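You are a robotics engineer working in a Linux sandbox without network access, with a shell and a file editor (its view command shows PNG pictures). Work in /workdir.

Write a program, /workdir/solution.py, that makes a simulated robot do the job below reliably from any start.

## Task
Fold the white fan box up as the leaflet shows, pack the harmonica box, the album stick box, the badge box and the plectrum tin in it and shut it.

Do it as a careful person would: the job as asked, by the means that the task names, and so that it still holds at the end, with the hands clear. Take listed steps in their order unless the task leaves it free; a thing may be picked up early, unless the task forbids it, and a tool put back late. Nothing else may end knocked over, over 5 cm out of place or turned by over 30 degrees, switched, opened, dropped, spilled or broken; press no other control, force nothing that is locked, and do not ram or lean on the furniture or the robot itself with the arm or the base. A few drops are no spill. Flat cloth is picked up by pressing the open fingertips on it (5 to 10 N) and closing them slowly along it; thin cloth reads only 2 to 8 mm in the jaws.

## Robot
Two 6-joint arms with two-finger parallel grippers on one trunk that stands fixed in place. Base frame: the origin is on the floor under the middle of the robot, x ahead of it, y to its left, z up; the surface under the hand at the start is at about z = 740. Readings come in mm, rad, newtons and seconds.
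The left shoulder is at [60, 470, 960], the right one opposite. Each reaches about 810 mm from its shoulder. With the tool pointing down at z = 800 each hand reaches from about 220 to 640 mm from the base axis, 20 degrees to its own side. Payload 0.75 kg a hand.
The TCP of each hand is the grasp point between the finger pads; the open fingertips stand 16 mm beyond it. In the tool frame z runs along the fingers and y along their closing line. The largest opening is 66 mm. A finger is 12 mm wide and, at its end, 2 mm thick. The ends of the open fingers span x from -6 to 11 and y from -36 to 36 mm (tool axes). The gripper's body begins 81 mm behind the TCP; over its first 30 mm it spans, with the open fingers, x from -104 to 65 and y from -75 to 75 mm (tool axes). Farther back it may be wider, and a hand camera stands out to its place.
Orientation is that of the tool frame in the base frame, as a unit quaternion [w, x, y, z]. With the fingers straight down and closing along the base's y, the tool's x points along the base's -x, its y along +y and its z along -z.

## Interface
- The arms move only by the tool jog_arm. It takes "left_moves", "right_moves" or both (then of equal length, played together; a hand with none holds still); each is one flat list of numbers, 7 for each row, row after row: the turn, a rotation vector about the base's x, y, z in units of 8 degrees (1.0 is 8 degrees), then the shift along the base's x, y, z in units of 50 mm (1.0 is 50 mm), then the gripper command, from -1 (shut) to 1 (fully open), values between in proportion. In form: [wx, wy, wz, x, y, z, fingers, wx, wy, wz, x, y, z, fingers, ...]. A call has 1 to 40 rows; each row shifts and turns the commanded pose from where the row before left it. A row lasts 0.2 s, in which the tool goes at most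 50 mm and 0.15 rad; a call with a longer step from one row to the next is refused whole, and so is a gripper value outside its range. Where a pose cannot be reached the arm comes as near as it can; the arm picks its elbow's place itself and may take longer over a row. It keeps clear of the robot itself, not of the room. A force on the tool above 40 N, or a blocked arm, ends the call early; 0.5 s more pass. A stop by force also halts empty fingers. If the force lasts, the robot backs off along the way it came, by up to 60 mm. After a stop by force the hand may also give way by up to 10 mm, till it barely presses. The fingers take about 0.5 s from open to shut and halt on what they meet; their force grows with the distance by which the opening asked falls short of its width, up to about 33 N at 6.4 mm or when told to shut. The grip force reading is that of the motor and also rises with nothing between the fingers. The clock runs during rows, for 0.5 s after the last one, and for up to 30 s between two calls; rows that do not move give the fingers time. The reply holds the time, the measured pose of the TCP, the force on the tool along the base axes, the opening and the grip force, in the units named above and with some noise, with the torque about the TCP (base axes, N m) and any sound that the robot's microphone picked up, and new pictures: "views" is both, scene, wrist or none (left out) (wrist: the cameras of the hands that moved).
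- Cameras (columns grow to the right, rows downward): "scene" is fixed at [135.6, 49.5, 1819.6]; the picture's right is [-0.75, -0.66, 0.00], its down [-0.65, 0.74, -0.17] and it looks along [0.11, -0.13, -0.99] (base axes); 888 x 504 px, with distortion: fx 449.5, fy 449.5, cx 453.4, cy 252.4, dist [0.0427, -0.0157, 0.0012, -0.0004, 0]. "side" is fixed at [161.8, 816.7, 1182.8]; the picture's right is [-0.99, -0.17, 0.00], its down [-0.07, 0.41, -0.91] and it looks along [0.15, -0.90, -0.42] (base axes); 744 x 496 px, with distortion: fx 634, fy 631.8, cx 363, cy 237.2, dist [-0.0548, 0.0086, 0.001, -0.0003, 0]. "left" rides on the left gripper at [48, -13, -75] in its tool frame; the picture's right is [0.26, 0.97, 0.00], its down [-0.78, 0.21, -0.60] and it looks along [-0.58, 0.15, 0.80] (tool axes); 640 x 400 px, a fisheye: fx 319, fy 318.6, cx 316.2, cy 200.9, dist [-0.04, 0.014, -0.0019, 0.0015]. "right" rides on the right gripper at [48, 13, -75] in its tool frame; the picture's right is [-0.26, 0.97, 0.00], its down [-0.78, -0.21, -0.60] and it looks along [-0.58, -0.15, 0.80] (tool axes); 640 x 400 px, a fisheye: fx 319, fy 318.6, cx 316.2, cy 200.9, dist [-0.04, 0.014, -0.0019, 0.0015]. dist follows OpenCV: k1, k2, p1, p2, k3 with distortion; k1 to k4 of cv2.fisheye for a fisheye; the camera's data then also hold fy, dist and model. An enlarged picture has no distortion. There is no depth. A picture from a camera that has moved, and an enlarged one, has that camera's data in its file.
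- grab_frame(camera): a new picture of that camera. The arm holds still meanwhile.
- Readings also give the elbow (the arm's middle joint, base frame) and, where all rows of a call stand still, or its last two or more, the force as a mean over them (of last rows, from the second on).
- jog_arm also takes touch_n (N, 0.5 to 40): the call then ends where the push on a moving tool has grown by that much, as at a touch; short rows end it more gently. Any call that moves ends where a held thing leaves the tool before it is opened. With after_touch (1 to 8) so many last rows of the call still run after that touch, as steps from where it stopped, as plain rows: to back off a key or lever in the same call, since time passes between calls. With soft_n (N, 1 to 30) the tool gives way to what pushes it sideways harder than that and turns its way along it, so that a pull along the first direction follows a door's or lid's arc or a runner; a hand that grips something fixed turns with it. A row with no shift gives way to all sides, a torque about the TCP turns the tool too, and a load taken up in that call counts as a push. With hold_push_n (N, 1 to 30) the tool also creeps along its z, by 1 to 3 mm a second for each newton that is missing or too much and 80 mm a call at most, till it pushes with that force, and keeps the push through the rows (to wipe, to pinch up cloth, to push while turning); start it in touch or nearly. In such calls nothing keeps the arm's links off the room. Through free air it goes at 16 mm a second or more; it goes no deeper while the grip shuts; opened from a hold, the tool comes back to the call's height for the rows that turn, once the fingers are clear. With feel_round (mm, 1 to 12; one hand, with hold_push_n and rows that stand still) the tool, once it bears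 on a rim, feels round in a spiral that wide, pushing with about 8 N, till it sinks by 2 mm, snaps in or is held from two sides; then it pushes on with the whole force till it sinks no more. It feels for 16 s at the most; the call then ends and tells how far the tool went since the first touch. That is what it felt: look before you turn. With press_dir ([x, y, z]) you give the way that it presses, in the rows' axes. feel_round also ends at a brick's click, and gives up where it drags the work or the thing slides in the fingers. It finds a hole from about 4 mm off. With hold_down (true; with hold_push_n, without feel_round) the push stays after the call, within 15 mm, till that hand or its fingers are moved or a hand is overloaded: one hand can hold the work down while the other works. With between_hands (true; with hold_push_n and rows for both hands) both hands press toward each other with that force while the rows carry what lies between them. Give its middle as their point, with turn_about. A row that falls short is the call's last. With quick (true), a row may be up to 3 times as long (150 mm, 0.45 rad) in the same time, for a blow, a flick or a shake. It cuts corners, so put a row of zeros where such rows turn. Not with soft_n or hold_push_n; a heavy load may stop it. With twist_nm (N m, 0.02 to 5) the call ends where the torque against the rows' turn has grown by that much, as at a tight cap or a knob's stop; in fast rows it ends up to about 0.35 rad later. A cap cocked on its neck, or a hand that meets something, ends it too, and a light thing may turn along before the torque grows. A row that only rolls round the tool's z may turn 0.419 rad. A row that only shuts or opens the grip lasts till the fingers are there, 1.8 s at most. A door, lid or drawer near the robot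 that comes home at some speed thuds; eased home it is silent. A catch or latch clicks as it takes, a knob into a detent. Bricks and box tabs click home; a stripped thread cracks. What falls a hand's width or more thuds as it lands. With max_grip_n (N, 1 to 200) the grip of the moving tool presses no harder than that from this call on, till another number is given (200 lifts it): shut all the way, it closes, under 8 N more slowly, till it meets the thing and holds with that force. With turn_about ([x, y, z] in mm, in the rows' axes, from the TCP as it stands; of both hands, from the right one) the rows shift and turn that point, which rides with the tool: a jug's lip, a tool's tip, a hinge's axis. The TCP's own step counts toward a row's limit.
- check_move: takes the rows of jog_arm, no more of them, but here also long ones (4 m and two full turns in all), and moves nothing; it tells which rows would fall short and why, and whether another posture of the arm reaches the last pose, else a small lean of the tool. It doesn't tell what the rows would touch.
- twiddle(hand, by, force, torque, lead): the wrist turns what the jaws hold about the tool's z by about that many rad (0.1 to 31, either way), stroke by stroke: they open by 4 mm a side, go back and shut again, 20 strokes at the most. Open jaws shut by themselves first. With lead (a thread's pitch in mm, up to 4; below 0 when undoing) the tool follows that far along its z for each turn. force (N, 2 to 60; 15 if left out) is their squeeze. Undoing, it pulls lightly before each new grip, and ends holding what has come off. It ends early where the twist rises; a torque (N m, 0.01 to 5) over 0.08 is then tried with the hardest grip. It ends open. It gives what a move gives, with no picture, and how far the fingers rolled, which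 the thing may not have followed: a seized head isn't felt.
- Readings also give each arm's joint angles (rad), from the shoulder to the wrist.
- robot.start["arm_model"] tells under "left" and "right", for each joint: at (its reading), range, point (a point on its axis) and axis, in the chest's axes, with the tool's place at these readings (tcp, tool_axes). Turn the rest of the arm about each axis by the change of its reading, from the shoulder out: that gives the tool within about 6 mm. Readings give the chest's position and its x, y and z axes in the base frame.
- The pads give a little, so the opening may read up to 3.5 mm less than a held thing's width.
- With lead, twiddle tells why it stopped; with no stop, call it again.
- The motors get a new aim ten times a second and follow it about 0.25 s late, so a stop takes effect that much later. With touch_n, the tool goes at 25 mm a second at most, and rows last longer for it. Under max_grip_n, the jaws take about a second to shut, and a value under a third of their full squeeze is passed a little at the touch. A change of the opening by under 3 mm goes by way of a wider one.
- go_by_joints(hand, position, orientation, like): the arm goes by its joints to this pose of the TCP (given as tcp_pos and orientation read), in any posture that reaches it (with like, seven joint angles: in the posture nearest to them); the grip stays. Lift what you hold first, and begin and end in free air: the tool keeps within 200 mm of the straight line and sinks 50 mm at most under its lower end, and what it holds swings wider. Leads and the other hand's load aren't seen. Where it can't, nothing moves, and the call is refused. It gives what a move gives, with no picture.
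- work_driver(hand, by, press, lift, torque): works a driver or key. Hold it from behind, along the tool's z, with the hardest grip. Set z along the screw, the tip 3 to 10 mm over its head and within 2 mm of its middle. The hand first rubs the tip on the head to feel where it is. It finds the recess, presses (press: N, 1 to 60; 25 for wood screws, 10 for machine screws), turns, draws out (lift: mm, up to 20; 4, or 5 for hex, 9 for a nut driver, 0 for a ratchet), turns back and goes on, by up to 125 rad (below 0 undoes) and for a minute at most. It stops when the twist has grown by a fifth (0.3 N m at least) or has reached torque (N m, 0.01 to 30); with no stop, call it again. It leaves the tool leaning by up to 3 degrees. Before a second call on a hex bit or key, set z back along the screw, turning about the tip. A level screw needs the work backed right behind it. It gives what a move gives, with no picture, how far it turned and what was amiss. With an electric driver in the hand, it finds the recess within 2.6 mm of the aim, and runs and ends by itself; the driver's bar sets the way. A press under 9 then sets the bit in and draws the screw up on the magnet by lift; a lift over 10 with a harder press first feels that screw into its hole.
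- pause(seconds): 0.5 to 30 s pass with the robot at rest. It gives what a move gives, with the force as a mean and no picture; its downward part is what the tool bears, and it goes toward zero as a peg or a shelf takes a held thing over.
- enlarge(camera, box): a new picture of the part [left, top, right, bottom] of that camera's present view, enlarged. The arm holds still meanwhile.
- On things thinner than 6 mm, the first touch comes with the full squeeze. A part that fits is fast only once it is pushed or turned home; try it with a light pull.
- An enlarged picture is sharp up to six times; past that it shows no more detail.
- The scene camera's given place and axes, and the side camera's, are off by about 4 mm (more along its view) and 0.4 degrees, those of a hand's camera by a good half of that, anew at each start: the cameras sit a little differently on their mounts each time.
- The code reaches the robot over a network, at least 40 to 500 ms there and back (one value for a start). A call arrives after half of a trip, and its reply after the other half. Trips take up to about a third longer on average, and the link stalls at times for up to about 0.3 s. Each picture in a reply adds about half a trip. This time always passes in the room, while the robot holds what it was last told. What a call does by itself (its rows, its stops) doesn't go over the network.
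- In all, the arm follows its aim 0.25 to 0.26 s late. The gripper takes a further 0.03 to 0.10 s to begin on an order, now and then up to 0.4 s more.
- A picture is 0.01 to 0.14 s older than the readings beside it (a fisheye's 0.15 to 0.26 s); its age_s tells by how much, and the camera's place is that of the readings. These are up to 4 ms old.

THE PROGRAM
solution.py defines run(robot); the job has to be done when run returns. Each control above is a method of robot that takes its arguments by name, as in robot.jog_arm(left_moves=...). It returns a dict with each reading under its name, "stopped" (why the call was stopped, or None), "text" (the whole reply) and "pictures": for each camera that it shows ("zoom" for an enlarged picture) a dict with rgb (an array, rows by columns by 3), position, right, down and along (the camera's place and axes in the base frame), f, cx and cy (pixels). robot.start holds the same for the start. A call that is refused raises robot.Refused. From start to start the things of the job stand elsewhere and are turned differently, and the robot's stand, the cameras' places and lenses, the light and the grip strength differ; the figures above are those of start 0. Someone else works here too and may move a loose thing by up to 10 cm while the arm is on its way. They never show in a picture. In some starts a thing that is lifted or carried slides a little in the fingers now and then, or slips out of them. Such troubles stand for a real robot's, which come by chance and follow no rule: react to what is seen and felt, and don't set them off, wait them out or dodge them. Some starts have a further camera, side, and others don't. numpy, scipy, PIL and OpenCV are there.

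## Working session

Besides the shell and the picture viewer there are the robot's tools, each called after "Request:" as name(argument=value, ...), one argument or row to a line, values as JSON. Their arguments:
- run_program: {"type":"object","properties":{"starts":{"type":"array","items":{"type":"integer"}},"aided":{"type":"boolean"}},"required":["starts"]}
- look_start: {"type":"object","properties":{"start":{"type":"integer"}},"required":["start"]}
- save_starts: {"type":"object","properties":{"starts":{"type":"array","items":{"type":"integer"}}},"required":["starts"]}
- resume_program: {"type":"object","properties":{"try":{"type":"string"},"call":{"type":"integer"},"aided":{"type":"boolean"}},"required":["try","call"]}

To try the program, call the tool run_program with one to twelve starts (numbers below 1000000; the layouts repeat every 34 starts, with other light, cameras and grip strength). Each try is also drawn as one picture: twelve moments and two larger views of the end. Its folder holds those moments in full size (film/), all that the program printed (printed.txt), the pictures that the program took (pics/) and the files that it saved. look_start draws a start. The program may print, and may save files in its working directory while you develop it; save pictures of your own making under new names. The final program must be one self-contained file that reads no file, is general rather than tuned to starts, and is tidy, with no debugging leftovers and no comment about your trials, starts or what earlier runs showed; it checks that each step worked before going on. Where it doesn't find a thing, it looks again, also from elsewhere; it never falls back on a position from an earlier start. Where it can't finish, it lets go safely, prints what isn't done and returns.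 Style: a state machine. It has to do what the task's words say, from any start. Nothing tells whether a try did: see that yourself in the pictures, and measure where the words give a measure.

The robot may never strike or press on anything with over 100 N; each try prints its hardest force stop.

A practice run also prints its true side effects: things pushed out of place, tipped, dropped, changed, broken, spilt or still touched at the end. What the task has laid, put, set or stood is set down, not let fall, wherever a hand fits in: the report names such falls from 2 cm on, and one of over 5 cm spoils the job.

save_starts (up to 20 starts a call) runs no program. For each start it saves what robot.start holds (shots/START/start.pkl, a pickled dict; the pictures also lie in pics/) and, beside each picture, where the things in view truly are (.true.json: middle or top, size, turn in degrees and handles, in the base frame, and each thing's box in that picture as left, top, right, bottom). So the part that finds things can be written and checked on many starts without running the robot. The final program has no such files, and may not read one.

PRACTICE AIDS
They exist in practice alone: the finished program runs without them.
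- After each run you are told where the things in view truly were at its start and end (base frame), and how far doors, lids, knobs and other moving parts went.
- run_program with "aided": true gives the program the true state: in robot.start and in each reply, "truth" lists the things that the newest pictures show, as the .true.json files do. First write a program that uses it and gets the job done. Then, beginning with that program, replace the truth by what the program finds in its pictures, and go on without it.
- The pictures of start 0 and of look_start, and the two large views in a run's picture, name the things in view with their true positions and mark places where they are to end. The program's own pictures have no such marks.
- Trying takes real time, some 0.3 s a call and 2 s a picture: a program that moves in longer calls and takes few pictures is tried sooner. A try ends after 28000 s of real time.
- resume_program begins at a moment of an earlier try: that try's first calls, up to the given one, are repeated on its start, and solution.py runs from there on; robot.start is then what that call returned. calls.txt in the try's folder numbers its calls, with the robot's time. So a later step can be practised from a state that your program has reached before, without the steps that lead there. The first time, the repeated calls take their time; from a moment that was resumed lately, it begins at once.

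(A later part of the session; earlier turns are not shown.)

```bash
cd /workdir; wc -l src/*.py; ls runs | tail -20
```

```text
  378 src/a.py
  427 src/b.py
  436 src/c.py
   35 src/collect.py
  604 src/d.py
  118 src/dev.py
 1998 total
062_start23
062_start25
062_start28
062_start29
062_start30
062_start5
062_start8
063_start5
064_start1
064_start10
064_start13
064_start17
064_start18
064_start20
064_start24
064_start28
064_start30
064_start32
064_start5
064_start6
```

```bash
cd /workdir; cat src/c.py
```

```text
# ---------------------------------------------------------------- the bench

BOARD_TOP = 749.0
BOARD_DEPTH = 330.0
SITE = vec(408, -90, BOARD_TOP)     # where both hands reach all of the box
STAND_FRONT = 187.0                 # the grippers have to stay ahead of the robot's stand
REST = {"left": Pose(vec(80, 230, 960), tool(-85, 0)), "right": Pose(vec(80, -230, 960), tool(85, 0))}


@dataclass(eq=False)
class Hold:
    """Where on its middle line a hand presses the card on the board."""
    hand: str
    y: float
    R: np.ndarray
    opening: float = 50


FLOOR_BY_LEFT = Hold("left", 35, tool(-90, 40))
FLOOR_BY_LEFT_NARROW = Hold("left", 35, tool(-90, 42), 30)
FLOOR_BY_RIGHT = Hold("right", -30, tool(90, 35))
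LID_BY_RIGHT = Hold("right", 140, tool(90, 40))
LID_BY_LEFT = Hold("left", 170, tool(-90, 30))


class Bench:
    """What is known of the box and the board, and the moves that every step uses."""

    def __init__(self, robot):
        self.rig = Rig(robot)
        self.arms = self.rig.arms
        self.box = None
        self.view = None            # the latest look at the box
        self.locked = set()         # creases that no longer spring back
        self.resting = set()
        self.holder = None          # the hand that presses the card on the board

    def at(self, p, R, opening, by=None, force=ZERO, speed=None, firm=None, swing=False):
        """An aim in the box frame; with by, p is the inner face of the finger that pushes that way."""
        p, frame = np.asarray(p, float), self.box.pose
        if by is not None:
            p = p + R[:, 1] * np.sign(R[:, 1] @ by) * opening / 2
        return Aim(frame(p), frame.R @ R, opening, frame.R @ force, speed,
                   None if firm is None else frame.R @ firm, swing)

    def where(self, hand, by=None):
        """Where the fingertips, or the one that pushes along by, are in the box frame."""
        arm = self.arms[hand]
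        pose = self.box.pose.inverse() @ arm.pose
        return pose.p if by is None else pose.p - pose.R[:, 1] * np.sign(pose.R[:, 1] @ by) * arm.opening / 2

    def lag(self, hand, direction):
        """How far the hand is short of its aim along a direction of the box frame."""
        return -self.arms[hand].error @ self.box.pose.R @ direction

    def raised(self, hand, height):
        p = self.arms[hand].aim.p
        return Aim(vec(p[0], p[1], max(p[2], BOARD_TOP + height)), force=ZERO, speed=25)

    def approach(self, hand, aim, height=110):
        """The way over the top to an aim in free air."""
        self.resting.discard(hand)
        if self.holder == hand:
            self.holder = None
        above = vec(aim.p[0], aim.p[1], max(aim.p[2], BOARD_TOP + height))
        return [Aim(force=ZERO), self.raised(hand, height), Aim(above, aim.R, aim.opening, ZERO, 40, swing=True),
                replace(aim, speed=aim.speed or 25)]

    def retire(self, *hands, height=130):
        for hand in hands:
            if hand not in self.resting:
                if self.holder == hand:
                    self.holder = None
                self.rig.go(hand, Aim(force=ZERO), self.raised(hand, height))
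                self.rig.anchor(hand, REST[hand])
                self.resting.add(hand)

    def look(self, *expected):
        """Find the box anew from above, folded as known or in whichever of the expected ways fits best."""
        boxes = [self.box.folded(angles) for angles in expected or [{}]]
        corners = np.vstack([box.corners() for box in boxes])
        for margin in (45, 170):
            self.view, fits = self.rig.scene_view(with_margin(corners, margin)), []
            for box in boxes:
                creases = [name for name, angle in box.angles.items() if angle and name not in self.locked]
                moved = search_box(self.view, box, margin, range(-margin // 6, margin // 6 + 1, 3))
                fits += [fit_box(self.view, guess, creases) for guess in (box, moved)]
            found, count, share = max(fits, key=lambda f: f[1] * f[2])
            if count >= 50 and share >= 0.45:
                self.box = found
                return
        raise Fault("the box is not to be seen")

    def is_folded(self, crease, angle, short):
        """Whether a panel stands at about this angle: no card shows where it would be if it lay flat or fell short."""
        return all(white_share(self.view, self.box.folded({crease: angle}), {crease: less}) < 0.45 for less in {0, short})

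    def can_hold(self, hold, pose):
        return self.arms[hold.hand].reaches(pose @ Pose(vec(0, hold.y, -20), hold.R))

    def hold(self, hold):
        """Press the card on the board with both fingertips."""
        hand, R, opening = hold.hand, hold.R, hold.opening
        p = vec(0, hold.y, CARD + 5.5 * abs(R[2, 0]))
        self.rig.go(hand, *self.approach(hand, self.at(p + 9 * Z, R, opening), 125), settle=True)
        self.rig.go(hand, self.at(p, R, opening, speed=5), self.at(p, R, opening, force=-28 * Z))
        self.look()
        if abs(self.where(hand)[2] - p[2]) > 7 or norm(self.where(hand) - p) > 20:
            raise Fault(f"the {hand} hand did not come down on the card")
        self.holder = hand

    def is_off(self, stand, mm, degrees):
        off = stand.inverse() @ self.box.pose
        return norm(off.p) > mm or norm(rotvec(off.R)) > np.radians(degrees)

    def bring(self, goal, point=ZERO):
        """Slide the card under the holding hand until the box frame, and above all this point of it, lies as at goal."""
        arm, lag = self.arms[self.holder], 3.0
        press = max(arm.aim.force[2], -28) * Z
        for slack in (3, 3, 3, 4, 5, 6, 8):
            change = goal @ self.box.pose.inverse()
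            way, twist = (goal(point) - self.box.pose(point)) * [1, 1, 0], np.degrees(rotvec(change.R)[2])
            if abs(way[0]) < slack and abs(way[1]) < 2 * slack and abs(twist) < 0.7 * slack:
                return
            end = change @ arm.pose
            along = unit((end.p - arm.pose.p) * [1, 1, 0] + 1e-6 * X)
            end.p[2] = arm.aim.p[2]
            R = turn(Z, np.clip(twist / 2, -2, 2)) @ rot(Z * rotvec(end.R @ arm.aim.R.T)[2]) @ arm.aim.R
            self.rig.go(self.holder, Aim(force=5 * along + 0.43 * press), Aim(end.p + lag * along, R, speed=8), Aim(force=press))
            lag = np.clip(-arm.error @ along, 1, 8)
            self.box = Box(goal, self.box.angles)
            self.look()
        raise Fault("the card does not slide to where the hands reach it")

    def crowding(self, hand, aim):
        """How much farther from the robot an aim must be for the gripper to clear the stand."""
        arm = self.arms[hand]
        sent = arm.chain.forward(arm.chain.inverse(aim)[0] - arm.offset)
        return STAND_FRONT - sent([(x, y, -97) for x in (-20, 20) for y in (-75, 75)])[:, 0].min()


# ---------------------------------------------------------------- folding

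def poker(inward, R, lean=14, yaw=8):
    """Tool axes near R whose rear finger leans out and leads with its low corner, to catch an edge."""
    z = R[:, 2] / abs(R[2, 2])
    z = unit(z - inward * (z @ inward) + inward * np.tan(np.radians(lean)))
    back = (inward * (z @ inward) - z) * [1, 1, 0]
    y = turn(Z, yaw * np.sign(np.cross(back, inward)[2])) @ inward * np.sign(R[:, 1] @ inward)
    x = unit(np.cross(turn(np.cross(y, Z) * np.sign(y @ inward), lean) @ y, z))
    return np.array([x, np.cross(z, x), z]).T


class Folder(Bench):
    """The folds. Card springs back, so each crease is bent past where it should stay."""

    def touch_edge(self, hand, edge, inward, R):
        """Slide one fingertip along the board against a cut edge; returns where it is."""
        edge = edge + 5.5 * R[:, 0] * np.sign(R[2, 0])

        def at(depth, force=ZERO, z=0, **more):
            return self.at(edge + depth * inward + z * Z, R, OPEN, inward, force, **more)

        self.rig.go(hand, at(-7, z=5, speed=25), settle=True)
        self.rig.go(hand, at(-7, speed=5), at(-7, -8 * Z), at(-7, 4 * inward - 8 * Z),
                    at(1, 4 * inward - 8 * Z, speed=4), at(1, 10 * inward - 8 * Z, firm=inward))
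        return self.where(hand, inward)

    def arc(self, start, inward, R, length, angles, push, lift):
        """Carry an edge round its crease by pushing it toward the crease."""
        way = [self.at(start, R, OPEN, inward, push * inward - Z, firm=inward)]
        for a in angles:
            c, n = cos_sin(a)
            force = push * (inward * c - Z * n) + lift * (0.43 * a + 6.8) / 12 * (inward * n + Z * c)
            way.append(self.at(start + length * (inward * (1 - c) + Z * n), R, OPEN, inward, force, 8, inward))
        return way

    def lift_edge(self, hand, edge, inward, R, length, lift, top):
        """Get a fingertip under a panel that lies flat, and raise it. A first small lift leaves the gap."""
        edge = vec(*edge)
        way = self.approach(hand, self.at(edge - 7 * inward + 25 * Z, R, OPEN, inward))
        self.rig.move(**{hand: way, self.holder: [Aim(force=-32 * Z - 4 * self.box.pose.R @ inward)]})
        for attempt in range(3):
            if attempt:
                self.rig.go(hand, self.at(edge - 7 * inward + 40 * Z, R, OPEN, inward))
            start = self.touch_edge(hand, edge, inward, R)
            self.rig.go(hand, *self.arc(start, inward, R, length, [np.degrees(7 / length)], 10, lift),
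                        self.at(start + 4.5 * Z, R, OPEN, inward, 5 * inward, 3),
                        self.at(start + 4.5 * Z - 5 * inward, R, OPEN, inward, speed=3))
            start = self.touch_edge(hand, edge, inward, R)
            self.rig.go(hand, *self.arc(start, inward, R, length, np.arange(10, top + 1, 10), 9, lift))
            if self.lag(hand, inward) > -5:
                break
        return start

    def fold_side(self, s):
        inward = -s * X
        R = poker(inward, tool(90, 17))
        self.lift_edge("right", (s * 139.4, -42, 0), inward, R, 51, 2.3, 40)
        way = []
        for a in range(60, 136, 15):
            c, n = cos_sin(a)
            x, z = (51 * c, min(51 * n - 4, 38)) if a < 90 else (38 * c, 3 + 38 * n - c * (a - 90) / 20)
            way.append(self.at((s * (89 + x + 1.5 * n), -40, z), R, OPEN, inward, 4.6 * (inward * n + Z * c), 14))
        self.rig.go("right", *way, *[self.at((s * x, -40, z), R, OPEN, inward, speed=20)
                                     for x, z in ((55, 25), (80, 50), (85, 80))])

    def fold_ear(self, hand, s, end):
        """Sweep an ear round, at the front (end -1) or the back (end 1) of a side wall."""
        inward = -s * X

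        def at(a, z, speed):
            c, n = cos_sin(a)
            R = turn(np.cross(inward, Z), np.interp(a, [20, 130], [4, -8])) @ tool(-end * 90, 28)
            return self.at(vec(s * (94 - 42 * n), end * (68.5 + 42 * c), z) + 6 * R[:, 0], R, 36, inward, speed=speed)

        self.rig.go(hand, *self.approach(hand, at(-38, 25, 22), 85), settle=True)
        self.rig.go(hand, *[at(a, np.interp(a, [20, 135], [25, 17]), 14) for a in range(-15, 136, 15)],
                    *[at(a, 17, 16) for a in range(115, 20, -22)], at(20, 22, 16), at(20, 80, 16))

    def fold_front(self):
        """Bend the top crease of the front wall while that still lies low, then raise the wall."""
        x = self.lift_edge("right", (0, -178.2, 0), Y, poker(Y, tool(0, 10)), 56, 1.5, 30)[0]

        def at(y, z, push, lean, lift=0, speed=8):
            return self.at((x, y, z), poker(Y, tool(0, 10), lean), OPEN, Y, push * Y + lift * Z, speed)

        self.rig.go("right", at(-167, 44, 4, 11, 1), at(-158, 54, 5, 6), at(-142, 63, 4, 2, -1),
                    at(-120, 67, 4, 0, -1), at(-98, 62, 4, 0, -1))
        self.rig.go("right", at(-120, 63, 0, 2, speed=14), at(-150, 52, 0, 10, speed=14), at(-175, 36, 0, 20, speed=14),
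                    at(-165, 20, 0, 24, speed=14), at(-145, 5, 0, 24, speed=14), at(-138, 1, 0, 24, -3),
                    at(-114, 1, 5, 24, -2, 5))
        self.rig.go("right", *[at(-71 - 42 * c - 1.5 * n, 1 + 42 * n, 2.5 * n, 24 - a / 9, 2.5 * c)
                               for a in (20, 45, 70, 88) for c, n in [cos_sin(a)]])
        self.rig.go("right", at(-100, 30, 0, 14), at(-135, 25, 0, 14), at(-165, 35, 0, 14, speed=30),
                    at(-185, 46, 0, 14, speed=30))

    def jaws(self, outer, inner, press=0, speed=None):
        """The right hand across the front wall, with its fingertips at these (Y, Z)."""
        span = np.subtract(inner, outer)
        R = rot(X * np.arctan2(span[1], span[0])) @ tool(0, 3)
        return self.at((6, *np.add(outer, inner) / 2), R, min(OPEN, norm(span)), force=-press * Z, speed=speed)

    def at_side(self, s, x, z, opening, press=0, speed=None):
        """The left hand astride a side wall, leaning so that shutting it sets the wall upright."""
        return self.at((s * x, 28, z), turn(Y, -15 * s) @ tool(-90, 35), opening, s * X, -press * Z, speed)

    def clamp_side(self, s):
        """Pin the floor with the inner fingertip, and bring the wall up with the outer one."""
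        self.rig.go("left", *self.approach("left", self.at_side(s, 76, 30, 62, speed=22), 85),
                    self.at_side(s, 82, 13, 56, speed=8), settle=True)
        self.rig.go("left", self.at_side(s, 84, 6, 56, speed=5),
                    *[self.at_side(s, 84, 6, opening, 12) for opening in np.linspace(56, 16, 9)], rest=2)

    def unclamp_side(self, s):
        self.rig.go("left", *[self.at_side(s, 84, 6, opening, 12) for opening in np.linspace(21, 50, 6)],
                    self.at_side(s, 84, 6, 54), self.at_side(s, 80, 16, 60, speed=8), self.at_side(s, 74, 85, 62, speed=25))

    def roll_front(self):
        """Roll the inner wall over the ears and down.

        The ears of side walls that lean out stand too high and get dragged inward. So the roll
        halts with the inner wall level, and the left hand sets each side wall upright to free its ear.
        """
        jaws = self.jaws
        self.rig.go("right", *self.approach("right", jaws((-190, 80), (-159, 110))), jaws((-181, 40), (-150, 70)), settle=True)
        self.rig.go("right", jaws((-121, 44), (-90, 74), speed=10), jaws((-95, 44), (-65, 74), speed=10),
                    jaws((-78, 36), (-44, 72), speed=8), jaws((-74, 33), (-32, 66), speed=8), jaws((-74, 33), (-28, 60), speed=5))
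        self.clamp_side(1)
        self.unclamp_side(1)
        self.clamp_side(-1)
        self.look({"front": 88, "top": 70, "inner": 8, **{(name, s): 88 for name in ("side", "front ear") for s in (1, -1)}})
        pin = [replace(self.arms["left"].aim)]
        self.rig.move(left=pin, right=[jaws(outer, inner, 3, 8) for outer, inner in (
            ((-74, 30), (-26, 53)), ((-74, 26), (-27, 36)), ((-74, 19), (-34, 21)))])
        if self.lag("right", -Z) > 12:
            self.rig.go("right", jaws((-76, 33), (-30, 62), speed=10), jaws((-100, 50), (-60, 85), speed=12))
            self.unclamp_side(-1)
            raise Fault("the inner wall does not go down past the ears")
        self.rig.go("right", jaws((-74, 12), (-40, 12), 2, 6), jaws((-74, 5), (-42, 5), 3, 5), rest=2)
        for _ in range(4):
            self.pinch_foot()
            self.seat_tabs()
            if self.arms["right"].opening < 10.2:
                break
        self.unclamp_side(-1)
        self.retire("left")
        self.free_front()

    def astride(self, z, opening, press=0):
        """The right hand on both faces of the front wall, which stays where it is as the jaws shut."""
        outer = np.interp(opening, [5, 32], [-70, -74])
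        return self.jaws((outer, z), (outer + opening, z), press, 5)

    def pinch_foot(self):
        """The tabs scrape over the floor, so the inner wall is pushed home at its very foot."""
        wide = min(32, self.arms["right"].opening + 6)
        self.rig.go("right", Aim(force=ZERO, opening=wide), self.astride(5, wide, 3), Aim(), Aim(),
                    *[self.astride(5, opening, 1) for opening in np.linspace(wide, 3, 6)[1:]], rest=2)

    def seat_tabs(self):
        """Stroke the doubled wall downward with a light pinch, which draws the tabs into their slots."""
        def at(z, opening, press=0, speed=5):
            return self.jaws((-67.5 - opening / 2, z), (-67.5 + opening / 2, z), press, speed)

        self.rig.go("right", at(7, 12), at(7, 12), at(30, 12), at(30, 7.5), at(30, 7.5), at(30, 7.5, 20), at(18, 7.5, 22), rest=2)

    def press_front(self):
        """Press on top of the front wall, so that its tabs snap into their slots."""
        R = tool(90, 0)
        self.rig.go("right", *self.approach("right", self.at((0, -67, 63), R, OPEN), 80), settle=True)
        self.rig.go("right", *[self.at((0, -67, 53), R, OPEN, force=-f * Z, speed=4) for f in (5, 12, 20, 30)], rest=3)
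        height = self.where("right")[2]
        self.rig.go("right", self.at((0, -67, 53), R, OPEN), self.at((0, -67, 80), R, OPEN))
        return height

    def grip_front(self, z=20):
        R = turn(X, -1.5) @ tool(0, 6)
        self.rig.go("right", *self.approach("right", self.at((0, -67.5, z + 2), R, 40, speed=20), 80), settle=True)
        self.rig.go("right", *[self.at((0, -67.5, z), R, opening) for opening in (30, 20, 12, 6, 3)],
                    Aim(force=-6 * Z), rest=2)
        if not 5 < self.arms["right"].opening < 13:
            raise Fault("the right hand does not have the front wall")
        self.holder = "right"

    def free_front(self):
        self.rig.go("right", Aim(force=ZERO), *[Aim(opening=w) for w in (10, 20, 40, 60, 60)], self.raised("right", 90))
        self.holder = None

    def tuck_back_ear(self, s):
        """Bend a back ear nearly flat against its side wall, so that it stays square."""
        R = turn(Y, -s * (14 if s > 0 else 3)) @ tool(-90, 32)

        def at(x, y, speed, push=0, z=16):
            return self.at((s * x, y, z), R, 44, s * X, push * s * X, speed)

        self.rig.go("left", *self.approach("left", at(58, 135, 22), 85), settle=True)
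        self.rig.go("left", at(58, 70, 14), at(60, 46, 12), at(72, 35, 6), at(86, 32, 4, 4), rest=1)
        self.rig.go("left", at(72, 35, 4), at(60, 46, 6), at(56, 62, 6), at(56, 100, 14), at(56, 110, 33, z=85))

    def fold_wing(self, s):
        inward = -s * X
        self.lift_edge("left", (s * 127, 205, 0), inward, poker(inward, tool(-90, 17)), 42.5, 2.6, 40)
        way = []
        for a in range(60, 181, 15):
            c, n = cos_sin(a)
            R = poker(inward, tool(-90, np.interp(a, [60, 120], [17, 32])))
            x, z = ((42.5 * c, min(42.5 * n - 4, 30)) if a < 90
                    else (30 * c, 1.5 + 30 * n - c * (a - 90) / 20 + 5 * abs(R[2, 0])))
            way.append(self.at((s * (84.5 + x + 1.5 * n), 203, z), R, OPEN, inward, 5 * (inward * n + Z * c), 12))
        self.rig.go("left", *way, *[self.at((s * x, 203, z), R, OPEN, inward, speed=speed) for x, z, speed in (
            (56, 20, 5), (66, 32, 6), (80, 36, 6), (98, 36, 8), (100, 80, 20))])

    def raise_by_wing(self):
        """Start the back wall's crease by lifting the lid at its near wing."""
        def at(a, opening, dz=0, speed=14):
            R = turn(X, a)
            return self.at(vec(-84.5, 72, 1.5 + dz) + R @ vec(0, 118 + a / 25, 16), R @ tool(-90, 40), opening, speed=speed)

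        self.rig.go("left", *self.approach("left", at(0, 40, speed=20), 90), settle=True)
        self.rig.go("left", at(0, 20), at(0, 8), at(0, 0), rest=2)
        if self.arms["left"].opening < 0.8:
            raise Fault("the left hand does not have the wing")
        self.rig.go("left", *[at(a, 0) for a in (10, 20, 30, 40, 52, 40, 30, 18)], at(18, 10), at(18, 40), at(18, 40, 80, 25))

    def fold_back_and_flap(self):
        """Stand the back wall up from under the lid's end, then take the flap and fold it on the way down."""
        def under(y, z, lean=35, speed=16):
            return self.at((0, y, z), turn(X, -lean) @ tool(0, 0), OPEN, -Y, speed=speed)

        def behind(a, lean=35):
            c, n = cos_sin(a)
            return under(72 + 199 * c + 2 * n, 199 * n - 2 * c, lean)

        def on_flap(a, flap, opening):
            (c, n), R = cos_sin(a), turn(X, flap - 90) @ tool(0, 0)
            return self.at(vec(0, 72 + 185 * c, 1.5 + 185 * n) - 14 * R[:, 2], R, opening, speed=16)

        self.rig.go("left", *self.approach("left", under(308, 25, speed=25), 130), settle=True)
        self.rig.go("left", under(306, 6, speed=8), under(272, 6, speed=10), *map(behind, (12, 24, 36, 48, 60, 70)),
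                    behind(80, 37), behind(92, 40))
        self.rig.go("left", behind(80, 37), behind(68), behind(54, 34), on_flap(56, 57, 40), on_flap(56, 57, 20),
                    on_flap(56, 57, 0), rest=3)
        if self.arms["left"].opening < 0.8:
            self.rig.go("left", Aim(opening=OPEN))
            raise Fault("the left hand does not have the flap")
        self.rig.go("left", *[on_flap(a, np.interp(a, [8, 56], [110, 57]), 0) for a in (45, 35, 25, 16, 8)],
                    on_flap(10, 100, 0), on_flap(13, 92, 0), on_flap(14, 85, 20), on_flap(15, 80, OPEN),
                    self.at((0, 270, 150), tool(0, 0), OPEN))

    def shut_lid(self):
        """The left hand brings the lid over; the right backs the tray and then steers the flap inside."""
        pusher = tool(90, 45)

        def left(y, z, lean=45, opening=0, speed=16, force=ZERO):
            return self.at((0, y, z), turn(X, -lean) @ tool(0, 0), opening, Y, force, speed)

        def behind(a, r):
            c, n = cos_sin(a)
            return left(72 + r * c + 3 * n, r * n - 3 * c)

        def on_lid(a, lean, r=56, opening=64, speed=8, press=0):
            c, n = cos_sin(a)
            return left(72 - r * c + 3 * n, 52.5 + r * n + 3 * c, lean, opening, speed, -press * (Z + 0.7 * Y))

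        def right(y, z, speed=8, force=ZERO):
            return self.at(vec(0, y, z) + 5.5 * pusher[:, 0], pusher, 50, force=force, speed=speed)

        def on_flap(a, push):
            (c, n), (fc, fn) = cos_sin(27), cos_sin(a)
            return right(74 - 133 * c + 27 * fc + 1.5 * fn, 52.5 + 133 * n + 27 * fn - 1.5 * fc, 10, push * vec(0, -fn, fc))

        self.rig.move(left=self.approach("left", left(305, 30, speed=25), 150),
                      right=self.approach("right", right(-85, 48, 15), 100), settle=True)
        self.rig.move(left=[left(300, 8, speed=8), left(255, 8, speed=10), behind(14, 172)], right=[right(-73.5, 48, 4)])
        self.rig.go("left", *[behind(a, r) for a, r in ((30, 172), (45, 172), (60, 170), (70, 155), (80, 125), (88, 105))],
                    on_lid(82, 46, 50, 0), on_lid(75, 46, 50, 0), on_lid(65, 46, 54, 30), on_lid(55, 46, 58, 58),
                    on_lid(45, 45, speed=6), on_lid(35, 40, speed=6), on_lid(27, 36, speed=4, press=3))
        self.rig.go("right", right(-85, 48, 4), right(-120, 60, 15), right(-125, 130, 20),
                    on_flap(170, 0), on_flap(195, 0), on_flap(220, 2), on_flap(240, 4), on_flap(260, 5))
        self.rig.move(left=[on_lid(20, 31, speed=3, press=3)], right=[right(-53, 74, force=6 * Y)])
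        self.rig.move(left=[on_lid(12, 26, speed=3, press=3)], right=[right(-54, 68, force=6 * Y)])
        self.rig.go("right", right(-66, 70, 4), right(-90, 80))
        self.rig.go("left", on_lid(6, 22, opening=61, speed=3, press=3))
        self.rig.go("left", on_lid(6, 22, opening=61), left(22, 66, 20, OPEN, 4), left(24, 100, 20, OPEN, 10))

    def press_lid(self):
        """Ease the lid down flush with the walls; returns how high the fingertips came to rest."""
        R = tool(90, 0)
        self.rig.go("right", *self.approach("right", self.at((0, -42, 88), R, OPEN), 120), rest=1, settle=True)
        self.rig.go("right", self.at((0, -42, 54), R, OPEN, force=-Z, speed=4), rest=2)
        height = self.where("right")[2]
        self.rig.go("right", self.at((0, -42, 80), R, OPEN, speed=5))
        return height
```

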